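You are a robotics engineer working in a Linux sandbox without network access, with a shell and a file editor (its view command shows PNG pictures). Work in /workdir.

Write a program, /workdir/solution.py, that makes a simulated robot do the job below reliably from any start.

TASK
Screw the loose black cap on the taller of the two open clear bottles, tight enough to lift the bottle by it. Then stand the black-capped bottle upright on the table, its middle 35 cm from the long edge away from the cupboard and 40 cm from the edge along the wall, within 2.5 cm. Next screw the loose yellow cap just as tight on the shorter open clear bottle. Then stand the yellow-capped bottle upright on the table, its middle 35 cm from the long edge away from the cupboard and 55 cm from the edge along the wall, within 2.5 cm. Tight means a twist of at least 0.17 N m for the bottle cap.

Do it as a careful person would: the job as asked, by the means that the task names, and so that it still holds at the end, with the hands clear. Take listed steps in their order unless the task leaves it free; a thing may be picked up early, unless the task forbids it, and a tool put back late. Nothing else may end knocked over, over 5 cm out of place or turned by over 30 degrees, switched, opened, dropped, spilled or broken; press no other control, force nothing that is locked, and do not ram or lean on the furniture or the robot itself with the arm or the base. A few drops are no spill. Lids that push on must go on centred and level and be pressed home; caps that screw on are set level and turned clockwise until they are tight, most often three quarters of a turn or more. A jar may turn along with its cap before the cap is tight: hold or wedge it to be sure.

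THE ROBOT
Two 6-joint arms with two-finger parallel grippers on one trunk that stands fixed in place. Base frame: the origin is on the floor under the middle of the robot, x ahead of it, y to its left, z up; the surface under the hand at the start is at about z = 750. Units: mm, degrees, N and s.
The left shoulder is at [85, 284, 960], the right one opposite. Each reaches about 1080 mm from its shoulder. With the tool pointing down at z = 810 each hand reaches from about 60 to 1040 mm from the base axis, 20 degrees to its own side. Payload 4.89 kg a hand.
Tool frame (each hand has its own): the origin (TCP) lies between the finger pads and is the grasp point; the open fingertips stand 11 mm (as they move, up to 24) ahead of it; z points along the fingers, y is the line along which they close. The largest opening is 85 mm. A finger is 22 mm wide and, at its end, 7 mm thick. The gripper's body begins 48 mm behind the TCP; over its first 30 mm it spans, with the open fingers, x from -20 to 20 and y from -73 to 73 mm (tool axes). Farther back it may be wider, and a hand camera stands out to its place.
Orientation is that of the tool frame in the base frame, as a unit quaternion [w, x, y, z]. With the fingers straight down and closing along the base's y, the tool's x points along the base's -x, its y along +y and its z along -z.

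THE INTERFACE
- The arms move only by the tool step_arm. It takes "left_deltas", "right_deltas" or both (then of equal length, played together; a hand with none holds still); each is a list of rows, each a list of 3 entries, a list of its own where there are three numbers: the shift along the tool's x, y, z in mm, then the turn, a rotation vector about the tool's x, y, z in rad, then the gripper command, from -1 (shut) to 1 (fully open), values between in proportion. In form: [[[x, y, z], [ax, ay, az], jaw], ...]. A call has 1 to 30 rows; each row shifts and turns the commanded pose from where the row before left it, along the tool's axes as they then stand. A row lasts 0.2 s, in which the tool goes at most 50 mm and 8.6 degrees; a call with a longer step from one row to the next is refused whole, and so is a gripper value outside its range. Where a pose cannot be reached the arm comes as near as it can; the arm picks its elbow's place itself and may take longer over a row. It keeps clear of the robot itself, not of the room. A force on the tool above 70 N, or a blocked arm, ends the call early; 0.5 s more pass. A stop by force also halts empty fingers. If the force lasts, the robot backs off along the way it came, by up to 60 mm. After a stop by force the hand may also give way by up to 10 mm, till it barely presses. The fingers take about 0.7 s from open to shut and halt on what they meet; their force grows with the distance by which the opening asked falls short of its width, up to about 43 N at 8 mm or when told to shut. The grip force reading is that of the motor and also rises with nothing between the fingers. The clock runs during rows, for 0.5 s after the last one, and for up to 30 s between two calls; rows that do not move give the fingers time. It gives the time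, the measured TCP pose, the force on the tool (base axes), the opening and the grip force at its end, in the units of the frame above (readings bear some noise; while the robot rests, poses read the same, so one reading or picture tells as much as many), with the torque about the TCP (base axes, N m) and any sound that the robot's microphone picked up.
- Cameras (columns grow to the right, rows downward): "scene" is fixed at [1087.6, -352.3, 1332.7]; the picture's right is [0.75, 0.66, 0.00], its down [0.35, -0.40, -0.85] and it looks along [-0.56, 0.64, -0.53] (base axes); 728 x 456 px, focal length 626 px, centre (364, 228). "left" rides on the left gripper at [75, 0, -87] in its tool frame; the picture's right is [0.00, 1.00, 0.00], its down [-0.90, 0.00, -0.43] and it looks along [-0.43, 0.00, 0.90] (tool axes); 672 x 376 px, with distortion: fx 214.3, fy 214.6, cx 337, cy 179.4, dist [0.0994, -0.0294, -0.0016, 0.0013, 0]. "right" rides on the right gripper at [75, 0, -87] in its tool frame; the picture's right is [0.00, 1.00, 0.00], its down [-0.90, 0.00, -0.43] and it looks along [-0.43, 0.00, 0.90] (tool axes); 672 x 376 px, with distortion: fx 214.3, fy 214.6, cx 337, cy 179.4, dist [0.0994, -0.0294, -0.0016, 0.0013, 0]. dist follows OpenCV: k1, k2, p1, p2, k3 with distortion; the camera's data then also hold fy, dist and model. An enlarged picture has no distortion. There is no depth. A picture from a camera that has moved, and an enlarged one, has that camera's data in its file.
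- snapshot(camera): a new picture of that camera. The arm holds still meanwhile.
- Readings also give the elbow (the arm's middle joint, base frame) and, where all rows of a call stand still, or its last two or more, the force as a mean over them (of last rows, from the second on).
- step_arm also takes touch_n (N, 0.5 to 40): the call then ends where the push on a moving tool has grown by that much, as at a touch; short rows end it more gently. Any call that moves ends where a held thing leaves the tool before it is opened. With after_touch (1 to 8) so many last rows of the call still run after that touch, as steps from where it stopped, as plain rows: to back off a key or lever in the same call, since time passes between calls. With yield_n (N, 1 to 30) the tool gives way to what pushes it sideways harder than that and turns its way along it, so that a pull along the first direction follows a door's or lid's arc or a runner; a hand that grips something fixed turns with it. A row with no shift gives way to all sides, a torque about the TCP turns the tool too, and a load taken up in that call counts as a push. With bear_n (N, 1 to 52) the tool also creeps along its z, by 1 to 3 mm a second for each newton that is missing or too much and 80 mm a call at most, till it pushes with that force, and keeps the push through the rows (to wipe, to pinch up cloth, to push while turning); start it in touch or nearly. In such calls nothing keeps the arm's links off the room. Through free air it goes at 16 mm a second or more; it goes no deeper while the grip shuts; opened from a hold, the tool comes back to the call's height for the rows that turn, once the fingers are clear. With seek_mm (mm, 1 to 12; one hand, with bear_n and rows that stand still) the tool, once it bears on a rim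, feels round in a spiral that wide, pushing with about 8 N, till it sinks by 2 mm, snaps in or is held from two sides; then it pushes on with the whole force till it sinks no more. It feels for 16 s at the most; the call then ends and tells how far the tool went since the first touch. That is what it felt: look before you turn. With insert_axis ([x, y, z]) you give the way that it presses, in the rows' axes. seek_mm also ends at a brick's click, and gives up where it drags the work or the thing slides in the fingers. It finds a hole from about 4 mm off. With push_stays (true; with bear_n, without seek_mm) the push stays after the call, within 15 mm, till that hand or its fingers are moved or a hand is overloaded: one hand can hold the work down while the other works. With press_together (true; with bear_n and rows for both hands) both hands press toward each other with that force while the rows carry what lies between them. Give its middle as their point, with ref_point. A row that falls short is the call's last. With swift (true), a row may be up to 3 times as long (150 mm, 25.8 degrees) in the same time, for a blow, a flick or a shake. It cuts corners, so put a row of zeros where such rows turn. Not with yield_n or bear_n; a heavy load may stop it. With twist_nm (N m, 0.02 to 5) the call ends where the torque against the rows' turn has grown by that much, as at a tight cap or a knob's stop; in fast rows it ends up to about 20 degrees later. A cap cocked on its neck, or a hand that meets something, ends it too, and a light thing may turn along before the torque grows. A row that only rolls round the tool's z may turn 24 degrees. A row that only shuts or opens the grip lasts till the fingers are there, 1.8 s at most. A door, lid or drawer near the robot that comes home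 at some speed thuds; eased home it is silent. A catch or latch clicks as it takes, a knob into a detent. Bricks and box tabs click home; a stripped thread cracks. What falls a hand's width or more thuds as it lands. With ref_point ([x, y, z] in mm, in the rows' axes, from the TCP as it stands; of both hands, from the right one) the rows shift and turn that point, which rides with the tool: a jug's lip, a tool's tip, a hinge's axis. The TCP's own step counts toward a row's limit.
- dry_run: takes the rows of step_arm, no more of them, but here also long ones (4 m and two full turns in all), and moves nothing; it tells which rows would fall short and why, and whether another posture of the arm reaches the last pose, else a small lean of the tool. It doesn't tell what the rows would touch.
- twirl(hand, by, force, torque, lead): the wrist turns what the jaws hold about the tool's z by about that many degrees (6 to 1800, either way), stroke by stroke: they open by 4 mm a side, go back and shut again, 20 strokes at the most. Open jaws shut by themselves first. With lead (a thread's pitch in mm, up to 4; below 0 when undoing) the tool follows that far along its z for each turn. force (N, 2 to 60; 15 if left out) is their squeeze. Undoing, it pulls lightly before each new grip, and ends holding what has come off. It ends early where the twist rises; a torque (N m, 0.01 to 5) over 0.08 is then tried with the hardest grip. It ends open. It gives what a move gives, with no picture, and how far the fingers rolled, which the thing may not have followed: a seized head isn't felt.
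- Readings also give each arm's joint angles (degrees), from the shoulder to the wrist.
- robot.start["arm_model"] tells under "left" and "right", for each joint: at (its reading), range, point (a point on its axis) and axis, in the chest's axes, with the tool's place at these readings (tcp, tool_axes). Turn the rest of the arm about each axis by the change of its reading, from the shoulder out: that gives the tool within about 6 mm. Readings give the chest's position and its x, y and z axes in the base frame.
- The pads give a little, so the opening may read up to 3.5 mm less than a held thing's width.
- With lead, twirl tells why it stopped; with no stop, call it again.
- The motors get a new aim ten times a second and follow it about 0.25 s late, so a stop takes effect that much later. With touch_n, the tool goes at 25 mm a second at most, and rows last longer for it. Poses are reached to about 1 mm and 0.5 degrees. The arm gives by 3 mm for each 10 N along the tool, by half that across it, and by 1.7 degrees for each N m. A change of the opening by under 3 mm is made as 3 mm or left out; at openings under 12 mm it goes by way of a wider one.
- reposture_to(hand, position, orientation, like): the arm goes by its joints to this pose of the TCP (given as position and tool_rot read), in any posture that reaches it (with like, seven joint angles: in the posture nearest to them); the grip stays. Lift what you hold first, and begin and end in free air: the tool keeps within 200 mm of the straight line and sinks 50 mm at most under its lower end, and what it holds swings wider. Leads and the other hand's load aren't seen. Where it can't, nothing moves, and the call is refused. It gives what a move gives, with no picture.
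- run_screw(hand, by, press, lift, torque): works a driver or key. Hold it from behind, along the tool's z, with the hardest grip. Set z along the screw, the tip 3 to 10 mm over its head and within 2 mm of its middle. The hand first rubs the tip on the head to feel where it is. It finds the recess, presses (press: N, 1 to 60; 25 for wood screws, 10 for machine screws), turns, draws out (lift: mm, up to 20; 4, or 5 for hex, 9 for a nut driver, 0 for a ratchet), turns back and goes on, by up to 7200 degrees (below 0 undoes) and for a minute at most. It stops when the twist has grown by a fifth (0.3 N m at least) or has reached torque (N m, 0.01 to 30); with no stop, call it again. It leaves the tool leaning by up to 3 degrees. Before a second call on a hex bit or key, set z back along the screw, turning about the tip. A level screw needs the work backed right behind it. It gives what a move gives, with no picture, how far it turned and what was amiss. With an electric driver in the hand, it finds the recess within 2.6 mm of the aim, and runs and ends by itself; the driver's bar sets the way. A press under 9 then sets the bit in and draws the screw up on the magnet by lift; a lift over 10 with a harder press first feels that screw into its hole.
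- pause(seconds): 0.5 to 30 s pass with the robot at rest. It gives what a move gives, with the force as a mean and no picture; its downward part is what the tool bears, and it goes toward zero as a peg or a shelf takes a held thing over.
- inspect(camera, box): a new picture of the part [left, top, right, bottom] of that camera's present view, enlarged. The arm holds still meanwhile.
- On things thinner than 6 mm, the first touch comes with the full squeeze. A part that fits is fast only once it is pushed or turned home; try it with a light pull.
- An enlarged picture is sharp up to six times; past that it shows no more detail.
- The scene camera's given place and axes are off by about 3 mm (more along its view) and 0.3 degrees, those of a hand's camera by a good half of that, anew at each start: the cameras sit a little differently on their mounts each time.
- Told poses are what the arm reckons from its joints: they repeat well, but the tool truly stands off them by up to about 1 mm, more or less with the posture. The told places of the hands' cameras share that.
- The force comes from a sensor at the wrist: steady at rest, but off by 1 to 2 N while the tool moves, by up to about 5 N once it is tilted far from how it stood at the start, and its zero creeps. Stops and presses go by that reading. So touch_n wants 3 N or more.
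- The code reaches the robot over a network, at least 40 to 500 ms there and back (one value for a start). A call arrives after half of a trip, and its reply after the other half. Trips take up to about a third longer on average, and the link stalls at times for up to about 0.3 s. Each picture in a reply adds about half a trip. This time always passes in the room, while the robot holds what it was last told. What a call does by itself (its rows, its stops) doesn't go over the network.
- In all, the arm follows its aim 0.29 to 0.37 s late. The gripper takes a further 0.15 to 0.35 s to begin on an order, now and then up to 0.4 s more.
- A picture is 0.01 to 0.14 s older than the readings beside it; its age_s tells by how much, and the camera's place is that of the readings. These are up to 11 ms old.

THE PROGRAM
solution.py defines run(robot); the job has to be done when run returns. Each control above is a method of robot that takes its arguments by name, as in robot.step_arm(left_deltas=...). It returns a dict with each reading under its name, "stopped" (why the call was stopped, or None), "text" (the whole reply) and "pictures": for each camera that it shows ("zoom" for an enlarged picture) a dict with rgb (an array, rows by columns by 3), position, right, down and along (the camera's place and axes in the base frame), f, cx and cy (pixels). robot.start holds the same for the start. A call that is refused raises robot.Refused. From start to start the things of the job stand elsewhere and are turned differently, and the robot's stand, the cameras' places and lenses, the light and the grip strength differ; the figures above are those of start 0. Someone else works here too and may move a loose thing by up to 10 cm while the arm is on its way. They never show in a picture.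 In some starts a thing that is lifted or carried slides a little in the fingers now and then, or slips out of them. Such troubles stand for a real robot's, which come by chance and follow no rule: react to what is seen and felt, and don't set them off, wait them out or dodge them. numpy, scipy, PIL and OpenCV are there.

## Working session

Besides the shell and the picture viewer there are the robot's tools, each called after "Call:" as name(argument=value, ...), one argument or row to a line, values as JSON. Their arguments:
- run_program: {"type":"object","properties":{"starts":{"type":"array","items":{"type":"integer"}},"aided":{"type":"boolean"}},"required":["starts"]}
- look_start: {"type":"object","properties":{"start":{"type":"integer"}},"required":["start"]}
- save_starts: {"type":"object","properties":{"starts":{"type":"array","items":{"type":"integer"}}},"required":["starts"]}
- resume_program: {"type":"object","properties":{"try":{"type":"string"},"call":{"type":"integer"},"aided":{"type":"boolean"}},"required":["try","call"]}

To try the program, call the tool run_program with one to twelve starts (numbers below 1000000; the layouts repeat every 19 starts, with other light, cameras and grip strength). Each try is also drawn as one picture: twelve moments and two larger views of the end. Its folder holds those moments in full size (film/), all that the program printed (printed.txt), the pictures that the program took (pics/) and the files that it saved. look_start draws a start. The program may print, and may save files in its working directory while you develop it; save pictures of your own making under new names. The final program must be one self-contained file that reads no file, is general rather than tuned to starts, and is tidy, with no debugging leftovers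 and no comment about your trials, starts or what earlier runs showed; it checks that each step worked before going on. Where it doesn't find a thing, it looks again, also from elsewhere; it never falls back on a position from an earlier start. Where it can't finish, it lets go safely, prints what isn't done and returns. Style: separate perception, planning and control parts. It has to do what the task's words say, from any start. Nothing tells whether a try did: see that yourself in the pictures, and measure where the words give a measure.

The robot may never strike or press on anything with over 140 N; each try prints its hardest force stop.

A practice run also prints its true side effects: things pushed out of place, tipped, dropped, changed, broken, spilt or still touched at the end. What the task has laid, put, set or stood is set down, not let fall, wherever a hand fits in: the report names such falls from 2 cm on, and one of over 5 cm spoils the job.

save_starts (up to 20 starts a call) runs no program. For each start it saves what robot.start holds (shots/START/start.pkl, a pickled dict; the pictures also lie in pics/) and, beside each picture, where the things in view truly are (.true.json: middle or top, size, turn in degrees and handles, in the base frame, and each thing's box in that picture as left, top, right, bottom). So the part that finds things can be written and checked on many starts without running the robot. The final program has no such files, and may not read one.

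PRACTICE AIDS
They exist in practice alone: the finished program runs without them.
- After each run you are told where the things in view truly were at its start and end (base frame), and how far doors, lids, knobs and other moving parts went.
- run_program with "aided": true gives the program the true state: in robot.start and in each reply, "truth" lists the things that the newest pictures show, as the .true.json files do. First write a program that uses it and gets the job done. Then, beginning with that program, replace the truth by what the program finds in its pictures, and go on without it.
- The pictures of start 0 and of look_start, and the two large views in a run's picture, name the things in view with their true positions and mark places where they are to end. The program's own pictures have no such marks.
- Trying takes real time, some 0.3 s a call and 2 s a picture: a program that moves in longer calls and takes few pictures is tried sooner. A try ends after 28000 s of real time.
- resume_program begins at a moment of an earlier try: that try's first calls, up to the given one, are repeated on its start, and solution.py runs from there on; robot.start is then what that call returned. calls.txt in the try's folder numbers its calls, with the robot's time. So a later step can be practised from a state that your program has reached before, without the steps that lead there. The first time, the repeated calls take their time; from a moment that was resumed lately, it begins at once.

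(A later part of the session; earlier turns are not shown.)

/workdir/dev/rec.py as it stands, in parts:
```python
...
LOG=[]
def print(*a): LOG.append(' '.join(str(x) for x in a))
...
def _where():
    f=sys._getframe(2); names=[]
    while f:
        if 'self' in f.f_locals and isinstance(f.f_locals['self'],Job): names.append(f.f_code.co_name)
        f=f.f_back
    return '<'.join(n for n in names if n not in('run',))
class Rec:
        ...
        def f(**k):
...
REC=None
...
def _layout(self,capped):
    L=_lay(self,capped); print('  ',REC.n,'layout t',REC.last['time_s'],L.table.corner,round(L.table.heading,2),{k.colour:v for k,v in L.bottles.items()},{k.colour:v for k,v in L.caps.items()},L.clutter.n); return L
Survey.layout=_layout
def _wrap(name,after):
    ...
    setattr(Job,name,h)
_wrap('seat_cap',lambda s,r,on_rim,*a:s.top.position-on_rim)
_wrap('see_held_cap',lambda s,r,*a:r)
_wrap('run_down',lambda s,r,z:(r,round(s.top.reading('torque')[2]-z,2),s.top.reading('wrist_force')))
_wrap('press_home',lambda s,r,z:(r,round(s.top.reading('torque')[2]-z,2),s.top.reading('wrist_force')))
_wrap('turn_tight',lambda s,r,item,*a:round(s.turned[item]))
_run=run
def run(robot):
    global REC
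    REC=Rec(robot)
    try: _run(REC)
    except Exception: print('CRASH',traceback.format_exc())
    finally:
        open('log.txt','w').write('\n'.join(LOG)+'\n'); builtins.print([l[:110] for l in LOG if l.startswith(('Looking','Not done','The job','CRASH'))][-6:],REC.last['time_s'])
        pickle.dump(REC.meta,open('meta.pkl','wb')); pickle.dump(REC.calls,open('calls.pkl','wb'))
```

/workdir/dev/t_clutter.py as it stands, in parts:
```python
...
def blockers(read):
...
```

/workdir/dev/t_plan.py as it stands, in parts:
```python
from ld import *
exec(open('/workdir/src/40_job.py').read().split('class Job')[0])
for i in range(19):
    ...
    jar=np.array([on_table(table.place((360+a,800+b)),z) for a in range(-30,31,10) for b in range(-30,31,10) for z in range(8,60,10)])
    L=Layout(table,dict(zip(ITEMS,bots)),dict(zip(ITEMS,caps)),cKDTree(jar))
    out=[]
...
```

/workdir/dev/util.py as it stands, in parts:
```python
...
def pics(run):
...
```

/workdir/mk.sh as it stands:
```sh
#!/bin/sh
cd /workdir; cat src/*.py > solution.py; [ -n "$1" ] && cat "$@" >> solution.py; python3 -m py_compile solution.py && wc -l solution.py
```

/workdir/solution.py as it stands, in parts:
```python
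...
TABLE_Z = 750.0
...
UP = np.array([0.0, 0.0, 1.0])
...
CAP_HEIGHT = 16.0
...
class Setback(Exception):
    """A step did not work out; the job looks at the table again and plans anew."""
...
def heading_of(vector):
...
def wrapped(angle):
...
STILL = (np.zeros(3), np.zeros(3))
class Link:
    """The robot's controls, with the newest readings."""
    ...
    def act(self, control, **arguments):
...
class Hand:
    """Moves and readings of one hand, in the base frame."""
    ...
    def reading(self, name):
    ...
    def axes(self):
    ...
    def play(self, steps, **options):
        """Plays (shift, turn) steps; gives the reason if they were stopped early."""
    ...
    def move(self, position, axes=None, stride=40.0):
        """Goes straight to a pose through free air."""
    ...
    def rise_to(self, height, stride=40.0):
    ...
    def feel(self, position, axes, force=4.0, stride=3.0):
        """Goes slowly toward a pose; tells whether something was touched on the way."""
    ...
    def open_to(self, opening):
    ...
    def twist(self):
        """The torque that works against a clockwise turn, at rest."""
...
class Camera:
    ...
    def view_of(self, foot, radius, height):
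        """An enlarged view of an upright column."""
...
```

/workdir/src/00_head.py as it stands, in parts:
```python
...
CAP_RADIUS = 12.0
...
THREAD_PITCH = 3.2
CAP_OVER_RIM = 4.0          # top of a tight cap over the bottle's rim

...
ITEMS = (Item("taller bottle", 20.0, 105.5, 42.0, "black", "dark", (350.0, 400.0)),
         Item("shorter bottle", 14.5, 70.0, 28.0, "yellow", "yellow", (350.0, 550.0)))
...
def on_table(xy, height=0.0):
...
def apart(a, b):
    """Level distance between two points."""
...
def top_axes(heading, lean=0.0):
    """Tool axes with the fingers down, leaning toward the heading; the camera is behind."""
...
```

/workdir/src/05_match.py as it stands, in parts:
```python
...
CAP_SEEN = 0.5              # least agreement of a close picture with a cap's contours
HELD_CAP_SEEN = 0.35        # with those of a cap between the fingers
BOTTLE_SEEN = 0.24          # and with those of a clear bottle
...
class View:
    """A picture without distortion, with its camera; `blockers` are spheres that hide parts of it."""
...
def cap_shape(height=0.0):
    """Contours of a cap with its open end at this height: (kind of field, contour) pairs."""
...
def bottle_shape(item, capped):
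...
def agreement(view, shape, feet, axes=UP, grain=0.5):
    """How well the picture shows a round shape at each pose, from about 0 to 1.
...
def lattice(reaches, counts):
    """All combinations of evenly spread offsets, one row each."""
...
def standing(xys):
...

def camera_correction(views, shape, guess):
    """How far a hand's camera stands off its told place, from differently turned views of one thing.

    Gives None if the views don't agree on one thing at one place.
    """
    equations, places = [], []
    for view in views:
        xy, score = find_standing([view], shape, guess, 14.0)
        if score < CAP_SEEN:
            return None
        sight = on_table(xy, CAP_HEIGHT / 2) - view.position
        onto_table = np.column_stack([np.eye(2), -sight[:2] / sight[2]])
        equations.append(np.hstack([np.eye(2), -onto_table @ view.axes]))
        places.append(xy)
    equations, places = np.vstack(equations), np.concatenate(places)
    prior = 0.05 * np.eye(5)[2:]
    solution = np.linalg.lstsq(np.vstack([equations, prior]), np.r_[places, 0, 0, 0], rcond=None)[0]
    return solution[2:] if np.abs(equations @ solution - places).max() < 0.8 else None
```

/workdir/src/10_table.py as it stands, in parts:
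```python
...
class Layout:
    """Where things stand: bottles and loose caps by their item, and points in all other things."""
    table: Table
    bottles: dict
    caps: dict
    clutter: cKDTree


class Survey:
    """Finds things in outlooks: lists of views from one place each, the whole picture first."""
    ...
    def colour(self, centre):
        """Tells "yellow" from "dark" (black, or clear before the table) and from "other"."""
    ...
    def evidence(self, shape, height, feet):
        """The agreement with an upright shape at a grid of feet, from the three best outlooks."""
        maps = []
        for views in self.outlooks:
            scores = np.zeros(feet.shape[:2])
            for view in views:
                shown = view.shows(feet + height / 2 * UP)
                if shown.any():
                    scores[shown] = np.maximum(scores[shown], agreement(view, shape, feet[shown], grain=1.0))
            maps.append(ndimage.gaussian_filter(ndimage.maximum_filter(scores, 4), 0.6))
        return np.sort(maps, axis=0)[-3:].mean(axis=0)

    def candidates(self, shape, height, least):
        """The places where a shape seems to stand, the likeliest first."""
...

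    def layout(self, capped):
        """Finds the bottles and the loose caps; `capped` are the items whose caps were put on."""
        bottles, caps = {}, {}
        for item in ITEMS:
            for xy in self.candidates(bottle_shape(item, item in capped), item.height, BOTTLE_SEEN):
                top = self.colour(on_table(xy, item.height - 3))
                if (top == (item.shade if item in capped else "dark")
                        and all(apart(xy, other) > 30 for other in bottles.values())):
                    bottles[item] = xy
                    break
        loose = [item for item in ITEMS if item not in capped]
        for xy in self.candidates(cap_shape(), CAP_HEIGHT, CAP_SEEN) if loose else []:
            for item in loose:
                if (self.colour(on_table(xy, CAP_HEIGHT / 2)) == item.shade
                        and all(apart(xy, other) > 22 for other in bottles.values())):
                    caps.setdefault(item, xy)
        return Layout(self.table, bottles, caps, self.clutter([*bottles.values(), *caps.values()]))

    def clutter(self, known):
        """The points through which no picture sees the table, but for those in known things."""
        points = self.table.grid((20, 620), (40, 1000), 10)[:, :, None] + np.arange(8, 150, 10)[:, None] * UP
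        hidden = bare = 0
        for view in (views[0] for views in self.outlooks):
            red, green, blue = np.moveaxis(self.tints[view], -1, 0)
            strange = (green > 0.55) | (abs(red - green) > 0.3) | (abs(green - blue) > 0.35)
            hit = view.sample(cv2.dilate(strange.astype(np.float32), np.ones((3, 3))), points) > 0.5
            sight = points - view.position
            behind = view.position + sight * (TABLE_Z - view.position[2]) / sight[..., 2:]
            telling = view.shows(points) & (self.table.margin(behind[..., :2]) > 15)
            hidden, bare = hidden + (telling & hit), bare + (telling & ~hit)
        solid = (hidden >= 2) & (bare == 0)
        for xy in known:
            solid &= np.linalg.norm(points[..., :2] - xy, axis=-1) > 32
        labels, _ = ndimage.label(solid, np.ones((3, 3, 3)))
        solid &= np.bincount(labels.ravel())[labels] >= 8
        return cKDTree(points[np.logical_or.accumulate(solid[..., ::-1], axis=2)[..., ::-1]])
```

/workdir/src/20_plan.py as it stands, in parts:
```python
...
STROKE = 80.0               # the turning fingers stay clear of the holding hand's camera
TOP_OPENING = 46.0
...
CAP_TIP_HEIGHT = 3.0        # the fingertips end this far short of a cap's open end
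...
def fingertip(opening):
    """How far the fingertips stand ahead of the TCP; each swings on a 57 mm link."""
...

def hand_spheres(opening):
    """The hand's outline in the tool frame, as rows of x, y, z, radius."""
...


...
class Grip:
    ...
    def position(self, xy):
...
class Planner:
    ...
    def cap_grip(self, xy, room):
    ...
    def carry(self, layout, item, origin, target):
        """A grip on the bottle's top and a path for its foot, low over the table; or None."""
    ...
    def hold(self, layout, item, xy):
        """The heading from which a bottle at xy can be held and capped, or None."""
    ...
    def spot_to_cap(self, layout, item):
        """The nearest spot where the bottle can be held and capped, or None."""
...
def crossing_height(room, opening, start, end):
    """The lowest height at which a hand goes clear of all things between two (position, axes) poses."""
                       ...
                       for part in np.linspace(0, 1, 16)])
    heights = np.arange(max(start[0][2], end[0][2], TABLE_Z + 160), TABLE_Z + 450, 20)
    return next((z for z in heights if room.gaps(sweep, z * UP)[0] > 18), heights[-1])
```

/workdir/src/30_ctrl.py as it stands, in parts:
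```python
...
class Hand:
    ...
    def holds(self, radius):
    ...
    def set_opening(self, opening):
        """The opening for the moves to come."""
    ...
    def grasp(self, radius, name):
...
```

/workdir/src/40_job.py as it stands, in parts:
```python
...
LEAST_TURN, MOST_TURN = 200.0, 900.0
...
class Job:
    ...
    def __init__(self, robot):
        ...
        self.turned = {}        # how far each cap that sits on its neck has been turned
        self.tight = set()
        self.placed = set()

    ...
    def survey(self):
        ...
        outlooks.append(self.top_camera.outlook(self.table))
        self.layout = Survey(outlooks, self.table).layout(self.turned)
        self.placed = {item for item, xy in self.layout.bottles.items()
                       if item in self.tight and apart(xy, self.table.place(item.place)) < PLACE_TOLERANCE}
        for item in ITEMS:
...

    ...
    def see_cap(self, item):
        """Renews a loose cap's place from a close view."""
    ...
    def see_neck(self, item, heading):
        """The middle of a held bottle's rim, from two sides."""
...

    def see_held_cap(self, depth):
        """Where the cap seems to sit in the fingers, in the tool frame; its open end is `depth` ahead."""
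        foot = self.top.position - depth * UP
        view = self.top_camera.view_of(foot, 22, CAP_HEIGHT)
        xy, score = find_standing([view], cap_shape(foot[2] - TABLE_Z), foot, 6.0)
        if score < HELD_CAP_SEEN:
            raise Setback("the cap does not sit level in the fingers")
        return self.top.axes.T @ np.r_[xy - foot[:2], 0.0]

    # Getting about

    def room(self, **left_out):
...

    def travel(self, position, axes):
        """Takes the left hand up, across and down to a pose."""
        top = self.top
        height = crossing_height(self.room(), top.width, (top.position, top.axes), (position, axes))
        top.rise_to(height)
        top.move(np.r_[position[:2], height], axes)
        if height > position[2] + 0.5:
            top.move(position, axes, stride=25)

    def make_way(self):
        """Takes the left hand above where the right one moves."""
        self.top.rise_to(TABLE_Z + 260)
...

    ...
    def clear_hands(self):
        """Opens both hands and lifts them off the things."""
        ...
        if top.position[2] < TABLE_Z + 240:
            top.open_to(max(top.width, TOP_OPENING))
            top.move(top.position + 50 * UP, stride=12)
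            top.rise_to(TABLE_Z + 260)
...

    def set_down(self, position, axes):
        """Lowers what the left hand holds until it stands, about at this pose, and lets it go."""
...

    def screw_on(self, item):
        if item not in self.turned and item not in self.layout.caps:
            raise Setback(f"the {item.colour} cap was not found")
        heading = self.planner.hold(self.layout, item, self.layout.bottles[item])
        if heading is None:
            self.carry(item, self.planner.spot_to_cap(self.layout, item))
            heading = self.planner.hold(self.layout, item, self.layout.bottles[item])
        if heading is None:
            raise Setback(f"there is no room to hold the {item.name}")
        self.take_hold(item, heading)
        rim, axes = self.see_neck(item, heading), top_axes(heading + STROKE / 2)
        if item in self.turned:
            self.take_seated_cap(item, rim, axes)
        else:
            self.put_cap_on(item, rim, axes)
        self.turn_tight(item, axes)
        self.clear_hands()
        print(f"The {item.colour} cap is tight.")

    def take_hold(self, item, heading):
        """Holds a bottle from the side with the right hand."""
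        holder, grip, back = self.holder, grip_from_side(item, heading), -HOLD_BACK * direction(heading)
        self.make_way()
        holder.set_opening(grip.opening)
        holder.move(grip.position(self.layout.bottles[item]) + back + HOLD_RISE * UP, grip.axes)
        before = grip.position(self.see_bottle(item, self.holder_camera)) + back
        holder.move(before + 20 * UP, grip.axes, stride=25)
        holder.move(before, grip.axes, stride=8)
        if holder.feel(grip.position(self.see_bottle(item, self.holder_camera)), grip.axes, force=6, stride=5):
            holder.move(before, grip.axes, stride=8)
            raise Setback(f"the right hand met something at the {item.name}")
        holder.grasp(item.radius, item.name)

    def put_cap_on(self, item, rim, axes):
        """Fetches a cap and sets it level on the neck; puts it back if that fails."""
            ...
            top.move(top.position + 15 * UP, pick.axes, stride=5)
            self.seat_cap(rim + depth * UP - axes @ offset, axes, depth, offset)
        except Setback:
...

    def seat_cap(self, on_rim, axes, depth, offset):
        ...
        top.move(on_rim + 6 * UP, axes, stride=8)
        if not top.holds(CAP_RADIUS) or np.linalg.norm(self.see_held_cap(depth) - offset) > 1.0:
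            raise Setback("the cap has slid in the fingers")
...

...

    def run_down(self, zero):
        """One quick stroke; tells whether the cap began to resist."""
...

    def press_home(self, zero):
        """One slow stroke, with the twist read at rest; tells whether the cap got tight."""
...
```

View /workdir/dev/a.png

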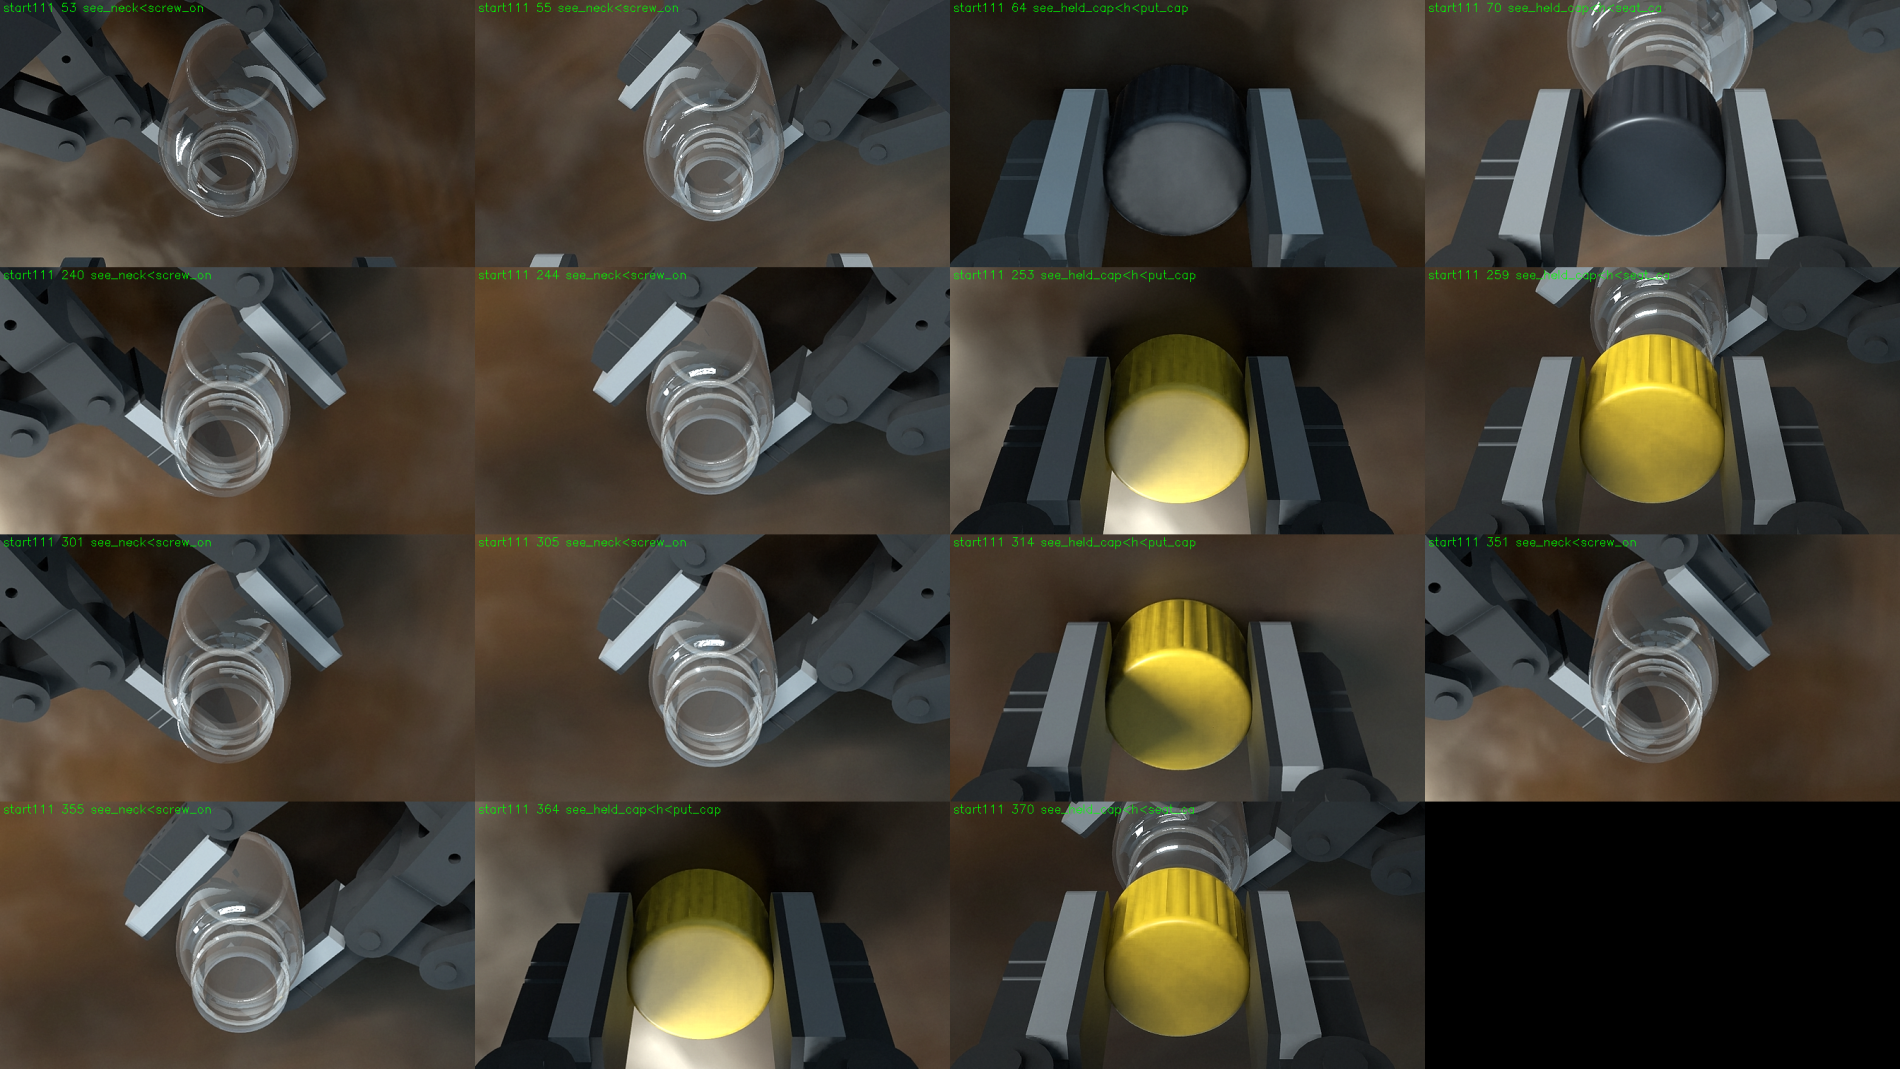

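```bash
cd /workdir && python3 - <<'EOF'
s=open('src/20_plan.py').read()
s=s.replace("heights = np.arange(max(start[0][2], end[0][2], TABLE_Z + 160), TABLE_Z + 450, 20)","heights = np.arange(max(end[0][2], TABLE_Z + 150), TABLE_Z + 330, 10)")
open('src/20_plan.py','w').write(s)
s=open('src/10_table.py').read()
s=s.replace("maximum_filter(scores, 4), 0.6)","maximum_filter(scores, 5), 1.0)")
open('src/10_table.py','w').write(s)
s=open('src/05_match.py').read()
s=s.replace('''def camera_correction(''','''def find_held_cap(view, foot, tool):
    """How far along the tool's x a cap between the fingers seems to sit off a foot, and how well it fits."""
    shifts = np.arange(-6.0, 6.0, 0.1)
    scores = agreement(view, cap_shape(), foot + shifts[:, None] * tool[:, 0], -tool[:, 2], grain=0.3)
    return float(shifts[scores.argmax()]), float(scores.max())


def camera_correction(''')
open('src/05_match.py','w').write(s)
s=open('src/40_job.py').read()
old=s[s.index('    def see_held_cap'):s.index('    # Getting about')]
s=s.replace(old,'''    def see_held_cap(self, depth):
        """Where the cap seems to sit along the tool's x; its open end is `depth` ahead of the TCP."""
        foot = self.top.position + depth * self.top.axes[:, 2]
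        offset, score = find_held_cap(self.top_camera.view_of(foot, 22, CAP_HEIGHT), foot, self.top.axes)
        if score < HELD_CAP_SEEN:
            raise Setback("the cap does not sit level in the fingers")
        return offset

''')
s=s.replace("rim + depth * UP - axes @ offset","rim + depth * UP - offset * axes[:, 0]").replace("np.linalg.norm(self.see_held_cap(depth) - offset) > 1.0","abs(self.see_held_cap(depth) - offset) > 1.0")
old=s[s.index('    def travel('):s.index('    def make_way')]
s=s.replace(old,'''    def travel(self, position, axes):
        """Takes the left hand up, across and down to a pose; gently, if it holds something."""
        top = self.top
        stride = 14.0 if top.jaw == -1 else 40.0
        height = crossing_height(self.room(), top.width, (top.position, top.axes), (position, axes))
        top.rise_to(height, stride)
        top.move(np.r_[position[:2], height], axes, stride)
        if height > position[2] + 0.5:
            top.move(position, axes, min(stride, 25.0))

''')
open('src/40_job.py','w').write(s)
s=open('dev/rec.py').read()
s=s.replace("_wrap('see_held_cap',lambda s,r,*a:r)\n","""_fh=find_held_cap
def find_held_cap(*a):
    r=_fh(*a); print('  ',REC.n,'held cap',np.array(r)*[1,100]); return r
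""")
open('dev/rec.py','w').write(s)
EOF
cd dev; cat > t_held.py <<'EOF'
from t_clutter import *
for run in sorted(glob.glob('/workdir/runs/008_*')):
    out=[]
    for m in pics(run):
        if m['tag'].startswith('see_held'):
            r=m['read']; A=Rotation.from_quat(np.roll(r['left_tool_rot'],-1)).as_matrix(); p=np.array(r['left_position'])
            if 'seat' not in m['tag']: depth=p[2]-750; out.append('|')
            out.append('%.1f(%.2f)'%find_held_cap(View(pic(m),blockers=blockers(r)),p+depth*A[:,2],A))
    print(run,*out)
EOF
python3 t_held.py; cd ..; cat > dev/e5.py <<'EOF'

def run(robot):
    link=Link(robot); L=Hand(link,'left'); R=Hand(link,'right'); L.jaw=R.jaw=-1.
    np.set_printoptions(precision=1,suppress=True)
    A=L.axes; depth=26.2; foot=L.position+depth*A[:,2]; foot[:2]=[803,159]
    B=A@Rotation.from_rotvec([0,np.radians(TILT),0]).as_matrix()
    hover=foot-depth*B[:,2]+2*UP
    L.move(hover,B,5); print('touch',L.feel(hover-24*UP,B,4,2),L.position-hover+8*UP)
    if L.position[2]-hover[2]>-14: print(L.play([STILL]*3,bear_n=6,seek_mm=4),L.position-hover+8*UP)
    seat=L.position; tot=0
    def show():
        r=link.act('snapshot',camera='right'); print([(t['name'][:6],t['centre'],t['tilt']) for t in r['truth'] if 'tilt' in t and abs(t['centre'][1]-159)<20])
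    show()
    for k in range(6):
        z=L.twist(); h=heading_of(L.axes[:,1])
        st=L.play([(UP*.066,UP*np.radians(4))]*20,twist_nm=.15); tw=[L.twist()-z]
        if st:
            for j in range(12):
                L.play([(0*UP,UP*np.radians(2))]); tw.append(L.twist()-z)
                if tw[-1]>.33: break
        tot+=wrapped(h-heading_of(L.axes[:,1])); print(k,round(tot),bool(st),np.round(np.array(tw)*100),L.reading('wrist_force'),L.position-seat,link.readings['text'].count('crack'))
        L.open_to(32); show()
        if tw[-1]>.33: break
        L.move(seat,B); L.open_to(0)
EOF
(cat src/*.py; echo "TILT=12"; cat dev/e5.py) > solution.py; sed -n 66,72p runs/008_start111/calls.txt | cut -c1-150
```

```text
/workdir/runs/008_start105 | 2.8(0.18) 0.5(0.17) | 2.2(0.28) 0.7(0.19)
/workdir/runs/008_start111 | -2.1(0.30) 3.7(0.15) | -1.5(0.22) 5.4(0.25) | -1.8(0.26) | -2.7(0.22) 5.5(0.28)
/workdir/runs/008_start116 | -0.2(0.51) 0.4(0.38) | -0.5(0.52) 0.5(0.30) | -0.6(0.53) 0.6(0.37)
/workdir/runs/008_start120 | -1.0(0.42) -1.9(0.46)
66 98.0 s step_arm
67 101.7 s step_arm
68 102.8 s step_arm
69 104.3 s step_arm
70 104.4 s inspect
71 106.3 s step_arm
72 111.1 s step_arm
```

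Call:
resume_program(
  try="runs/008_start111",
  call=69,
  aided=true,
)

```text
start 111: the program ran to its end; ended at 268 s after 129 calls; force stops 0; side effects: travel is still touched; travel/cap is still touched; picture: runs/009_start111/film.png
truly, at the start (base frame, mm): large travel bottle middle [718.0, 196.0, 803.0], turned 37.0 degrees; table top top [1000.0, -25.0, 750.0], turned 0.0 degrees; small travel bottle middle [707.0, -89.0, 785.0], turned -22.0 degrees; bottle cap middle [650.0, 230.0, 758.0], turned 0.0 degrees; bottle cap middle [650.0, 60.0, 758.0], turned 0.0 degrees
truly, at the end (base frame, mm): large travel bottle middle [804.0, 159.0, 803.0], turned 32.0 degrees; table top top [1000.0, -25.0, 750.0], turned 0.0 degrees; small travel bottle middle [707.0, -89.0, 785.0], turned -22.0 degrees; bottle cap middle [802.0, 159.0, 851.0], turned 113.0 degrees; bottle cap middle [650.0, 60.0, 758.0], turned 0.0 degrees; white spray button middle [999.0, 446.0, 859.0], slid to -0.0 (shut 0.0, open 5.0); spray hood middle [999.0, 446.0, 856.0], turned -25.0 degrees; spray top middle [999.0, 446.0, 803.0], turned -25.0 degrees; slim spray bottle middle [999.0, 446.0, 795.0], turned -25.0 degrees; jar lid middle [890.0, -200.0, 779.0], turned 0.0 degrees; travel jar middle [890.0, -200.0, 766.0], turned 0.0 degrees; spray top middle [1061.0, 436.0, 811.0], turned 20.0 degrees; dosing cup middle [1095.0, -80.0, 774.0], turned -70.0 degrees; tall spray bottle middle [1061.0, 436.0, 803.0], turned 20.0 degrees; sponge middle [1020.0, -200.0, 766.0]
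truly, parts that move: white spray button slides from 0 (shut) to 5 (open) mm: -0 at the start, -0 to -0 on the way, -0 at the end
touch True [-0.1  0.2 -9.9]
[('large ', [803.0, 160.0, 803.0], 1), ('bottle', [804.0, 160.0, 854.0], 1)]
0 80 False [1.] [-1.5  0.9  2.8] [ 0.2  0.2 -1.4] 0
[('large ', [803.0, 160.0, 803.0], 1), ('bottle', [804.0, 160.0, 854.0], 1)]
1 159 False [2.] [-0.3  2.8  0.8] [-0.9 -0.2 -1.2] 0
[('large ', [803.0, 160.0, 803.0], 1), ('bottle', [803.0, 160.0, 853.0], 1)]
2 239 False [4.] [-1.3 -0.4  2.8] [ 0.6  0.  -1.2] 0
[('large ', [803.0, 160.0, 803.0], 1), ('bottle', [803.0, 160.0, 852.0], 1)]
3 319 False [4.] [0.  0.2 2.7] [-0.4  0.1 -0.9] 0
[('large ', [803.0, 160.0, 803.0], 1), ('bottle', [803.0, 160.0, 851.0], 1)]
4 362 True [-12.  11.  14.  14.  16.  18.  21.  22.  21.  23.  24.  26.  28.] [-1.9  0.   0.6] [-0.7  0.3 -1.1] 0
[('large ', [803.0, 160.0, 803.0], 2), ('bottle', [801.0, 160.0, 851.0], 2)]
5 386 True [-30.   8.  28.  28.  26.  29.  20.  23.  23.  26.  20.  26.  30.] [-0.6  0.3  0.4] [-0.4  0.4  0.5] 0
[('large ', [803.0, 159.0, 803.0], 2), ('bottle', [801.0, 159.0, 851.0], 2)]
```

```bash
cd /workdir && python3 - <<'EOF'
s=open('src/05_match.py').read()
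old=s[s.index('    shifts = np.arange(-6.0'):s.index('def camera_correction(')]
s=s.replace(old,'''    shifts = lattice([6.0, 1.2], [121, 9])
    scores = agreement(view, cap_shape(), foot + shifts @ tool[:, :2].T, -tool[:, 2])
    return float(shifts[scores.argmax(), 0]), float(scores.max())


''')
open('src/05_match.py','w').write(s)
EOF
cd dev; cat > t_held.py <<'EOF'
from t_clutter import *
import re
def corr(run): return np.array([float(x) for x in re.search(r'correction \[(.*)\]',open(run+'/log.txt').read()).group(1).split()])
if __name__=='__main__':
  for run in sorted(glob.glob('/workdir/runs/008_*')):
    out=[]
    for m in pics(run):
        if m['tag'].startswith('see_held'):
            r=m['read']; A=Rotation.from_quat(np.roll(r['left_tool_rot'],-1)).as_matrix(); p=np.array(r['left_position'])
            if 'seat' not in m['tag']: depth=p[2]-750; out.append('|')
            out.append('%.1f(%.2f)'%find_held_cap(View(pic(m),corr(run),blockers=blockers(r)),p+depth*A[:,2],A))
    print(run,*out)
EOF
python3 t_held.py
```

```text
/workdir/runs/008_start105 | 0.0(0.61) 0.0(0.58) | 0.4(0.72) 0.6(0.53)
/workdir/runs/008_start111 | 0.0(0.66) 0.0(0.63) | 0.0(0.68) -0.1(0.60) | 0.1(0.67) | 0.1(0.68) 0.4(0.60)
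/workdir/runs/008_start116 | -0.1(0.65) 0.5(0.60) | -0.1(0.77) 0.6(0.55) | -0.2(0.75) 0.6(0.55)
/workdir/runs/008_start120 | 0.0(0.63) -0.9(0.69)
```

```bash
cd /workdir && python3 - <<'EOF'
s=open('src/10_table.py').read()
old=s[s.index('    def layout(self, capped):'):s.index('    def clutter(self')]
s=s.replace(old,'''    def layout(self, capped):
        """Finds the bottles and the caps; `capped` are the items whose caps are known to be on."""
        bottles, caps, capped = {}, {}, set(capped)
        for item in ITEMS:
            for xy in self.candidates(bottle_shape(item, item in capped), item.height, BOTTLE_SEEN):
                if (self.colour(on_table(xy, item.height - 3)) in ("dark", item.shade)
                        and all(apart(xy, other) > 30 for other in bottles.values())):
                    bottles[item] = xy
                    break
        for xy in self.candidates(cap_shape(), CAP_HEIGHT, CAP_SEEN) if len(capped) < len(ITEMS) else []:
            for item in set(ITEMS) - capped:
                if (self.colour(on_table(xy, CAP_HEIGHT / 2)) == item.shade
                        and all(apart(xy, other) > 22 for other in bottles.values())):
                    caps.setdefault(item, xy)
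        for item in bottles.keys() - caps.keys() - capped:
            feet = standing(bottles[item] + lattice([10, 10], [9, 9])).reshape(9, 9, 3)
            if self.evidence(cap_shape(item.height - SEAT_DEPTH), 2 * item.height, feet).max() > CAP_SEEN:
                capped.add(item)
        return Layout(self.table, bottles, caps, capped, self.clutter([*bottles.values(), *caps.values()]))

''')
s=s.replace('''    """Where things stand: bottles and loose caps by their item, and points in all other things."""
    table: Table
    bottles: dict
    caps: dict
''','''    """Where things stand: bottles and loose caps by their item, and points in all other things."""
    table: Table
    bottles: dict
    caps: dict
    capped: set
''')
open('src/10_table.py','w').write(s)
s=open('src/00_head.py').read()
s=s.replace("CAP_OVER_RIM = 4.0 ","SEAT_DEPTH = 9.5            # a cap sinks this far over the neck before its thread bears\nCAP_OVER_RIM = 4.0 ")
open('src/00_head.py','w').write(s)

s=open('src/40_job.py').read()
s=s.replace('''        self.layout = Survey(outlooks, self.table).layout(self.turned)
''','''        self.layout = Survey(outlooks, self.table).layout(self.turned)
        self.turned = {item: self.turned.get(item, 0.0) for item in self.layout.capped}
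''')
old=s[s.index('    def see_held_cap'):s.index('    # Getting about')]
s=s.replace(old,'''    def check_held_cap(self):
        """Makes sure that the cap still sits in the fingers as it was taken."""
        top = self.top
        foot = top.position + CAP_DEPTH * top.axes[:, 2]
        offset, score = find_held_cap(self.top_camera.view_of(foot, 22, CAP_HEIGHT), foot, top.axes)
        if not top.holds(CAP_RADIUS) or score < HELD_CAP_SEEN or abs(offset) > 2.0:
            raise Setback("the cap has slid in the fingers")

''')
old=s[s.index('    def screw_on'):s.index('    def take_hold')]
s=s.replace(old,'''    def screw_on(self, item):
        if item not in self.turned and item not in self.layout.caps:
            raise Setback(f"the {item.colour} cap was not found")
        heading = self.ready_bottle(item)
        self.take_hold(item, heading)
        rim, axes = self.see_neck(item, heading), top_axes(heading + STROKE / 2)
        if item in self.turned:
            self.take_seated_cap(item, rim, axes)
        else:
            self.pick_cap(item)
            self.seat_cap(item, rim, axes)
        seat = self.top.position
        if not self.turn_tight(item, seat, axes):
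            self.unscrew(item, seat, heading)
            self.put_cap_back(item, rim)
            raise Setback(f"the {item.colour} cap did not run true on its thread")
        self.tight.add(item)
        self.clear_hands()
        print(f"The {item.colour} cap is tight.")

    def ready_bottle(self, item):
        """Moves a bottle if it can't be capped where it is, or if that keeps failing; gives the heading to hold it."""
        self.tries[item] += 1
        heading = self.planner.hold(self.layout, item, self.layout.bottles[item])
        if heading is None or self.tries[item] % 4 == 0:
            self.carry(item, self.planner.spot_to_cap(self.layout, item))
            heading = self.planner.hold(self.layout, item, self.layout.bottles[item])
        if heading is None:
            raise Setback(f"there is no room to hold the {item.name}")
        return heading

''')
old=s[s.index('    def put_cap_on'):s.index('    def run_down')]
s=s.replace(old,'''    def pick_cap(self, item):
        top, pick = self.top, self.planner.cap_grip(self.layout.caps[item], self.room(but_cap=item))
        if pick is None:
            raise Setback(f"there is no room to take the {item.colour} cap")
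        top.set_opening(pick.opening)
        self.travel(pick.position(self.layout.caps[item]) + 120 * UP, pick.axes)
        top.move(pick.position(self.see_cap(item)) + 28 * UP, pick.axes, stride=25)
        self.picked[item] = pick.position(self.see_cap(item)), pick.axes
        if top.feel(*self.picked[item]):
            raise Setback(f"the fingers met the {item.colour} cap too early")
        top.grasp(CAP_RADIUS, f"{item.colour} cap")
        del self.layout.caps[item]

    def seat_cap(self, item, rim, axes):
        """Sets the held cap level on the neck; puts it back if that fails."""
        top, on_rim = self.top, rim + CAP_DEPTH * UP
        try:
            top.move(top.position + 15 * UP, stride=5)
            self.travel(on_rim + 25 * UP, axes)
            top.move(on_rim + 6 * UP, axes, stride=8)
            self.check_held_cap()
            top.feel(on_rim - (SEAT_DEPTH + 4) * UP, axes, stride=2)
            if on_rim[2] - top.position[2] < SEAT_DEPTH - 3:
                top.play([STILL] * 3, bear_n=6, seek_mm=4)
            if not top.holds(CAP_RADIUS) or abs(on_rim[2] - top.position[2] - SEAT_DEPTH) > 3.5:
                raise Setback("the cap did not sink onto the neck")
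        except Setback:
            if top.holds(CAP_RADIUS):
                self.put_cap_back(item, rim)
            raise
        self.turned[item] = 0.0

    def put_cap_back(self, item, rim):
        position, axes = self.picked[item]
        self.top.rise_to(rim[2] + CAP_DEPTH + 20, stride=6)
        self.travel(position + 15 * UP, axes)
        self.set_down(position, axes)

    def take_seated_cap(self, item, rim, axes):
        seat = rim + (CAP_DEPTH - SEAT_DEPTH) * UP
        self.top.set_opening(TOP_OPENING)
        self.top.move(seat + 25 * UP, axes, stride=12)
        if self.top.feel(seat, axes):
            raise Setback(f"the fingers met the {item.colour} cap too early")
        self.top.grasp(CAP_RADIUS, f"{item.colour} cap")

    def regrip(self, seat, axes):
        self.top.open_to(2 * CAP_RADIUS + 8)
        self.top.move(seat, axes)
        self.top.grasp(CAP_RADIUS, "cap")

    def turn_tight(self, item, seat, axes):
        """Turns the held cap clockwise until it is tight; tells whether it got so after a likely turn."""
        top, snug = self.top, False
        while self.turned[item] < MOST_TURN:
            if not self.holder.holds(item.radius):
                raise Setback(f"the {item.name} is no longer held")
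            start, zero = heading_of(top.axes[:, 1]), top.twist()
            tight = snug and self.press_home(zero)
            snug = not snug and self.run_down(zero)
            self.turned[item] += wrapped(start - heading_of(top.axes[:, 1]))
            if tight:
                return self.turned[item] > LEAST_TURN
            self.regrip(seat, axes)
        return False

    def unscrew(self, item, seat, heading):
        """Turns a cap back until its thread is free, and keeps hold of it."""
        step = -UP * THREAD_PITCH * 4 / 360, -UP * np.radians(4)
        for _ in range(int(min(self.turned[item], 400) / STROKE) + 2):
            self.regrip(seat, top_axes(heading - STROKE / 2))
            self.top.play([step] * int(STROKE / 4))
        if self.top.feel(self.top.position + 14 * UP, self.top.axes, force=8):
            raise Setback(f"the {item.colour} cap does not come off")
        del self.turned[item]

''')
s=s.replace('''        self.tight = set()
''','''        self.picked = {}        # the pose at which each cap was taken from the table
        self.tries = dict.fromkeys(ITEMS, 0)
        self.tight = set()
''')
s=s.replace('''            top.open_to(max(top.width, TOP_OPENING))
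''','''            top.open_to(max(top.width, TOP_OPENING))
''')
open('src/40_job.py','w').write(s)
s=open('src/20_plan.py').read()
s=s.replace('''def hand_spheres(''','''CAP_DEPTH = CAP_TIP_HEIGHT + fingertip(2 * CAP_RADIUS)       # from the TCP to a held cap's open end


def hand_spheres(''')
open('src/20_plan.py','w').write(s)
s=open('dev/rec.py').read()
s=s.replace("_wrap('seat_cap',lambda s,r,on_rim,*a:s.top.position-on_rim)","_wrap('seat_cap',lambda s,r,item,rim,*a:s.top.position-rim-CAP_DEPTH*UP)")
s=s.replace("lambda s,r,item,*a:round(s.turned[item])","lambda s,r,item,*a:(r,round(s.turned[item]))")
s=s.replace("round(s.top.reading('torque')[2]-z,2)","float(round(s.top.reading('torque')[2]-z,2))")
s=s.replace("if n not in('run',)","if n not in('run','h')")
s=s.replace("{k.colour:v for k,v in L.caps.items()},","{k.colour:v for k,v in L.caps.items()},[k.colour for k in L.capped],")
s=s.replace("builtins.print([l[:110] for l in LOG if l.startswith(('Looking','Not done','The job','CRASH'))][-6:]","builtins.print([l.replace('Looking again: ','')[:100] for l in LOG if l.startswith(('Looking','Not done','The job','CRASH'))][-6:]")
open('dev/rec.py','w').write(s)
EOF
sed -i 's/dict(zip(ITEMS,caps)),cKDTree/dict(zip(ITEMS,caps)),set(),cKDTree/' dev/t_plan.py; ./mk.sh dev/rec.py
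```

```text
1292 solution.py
```

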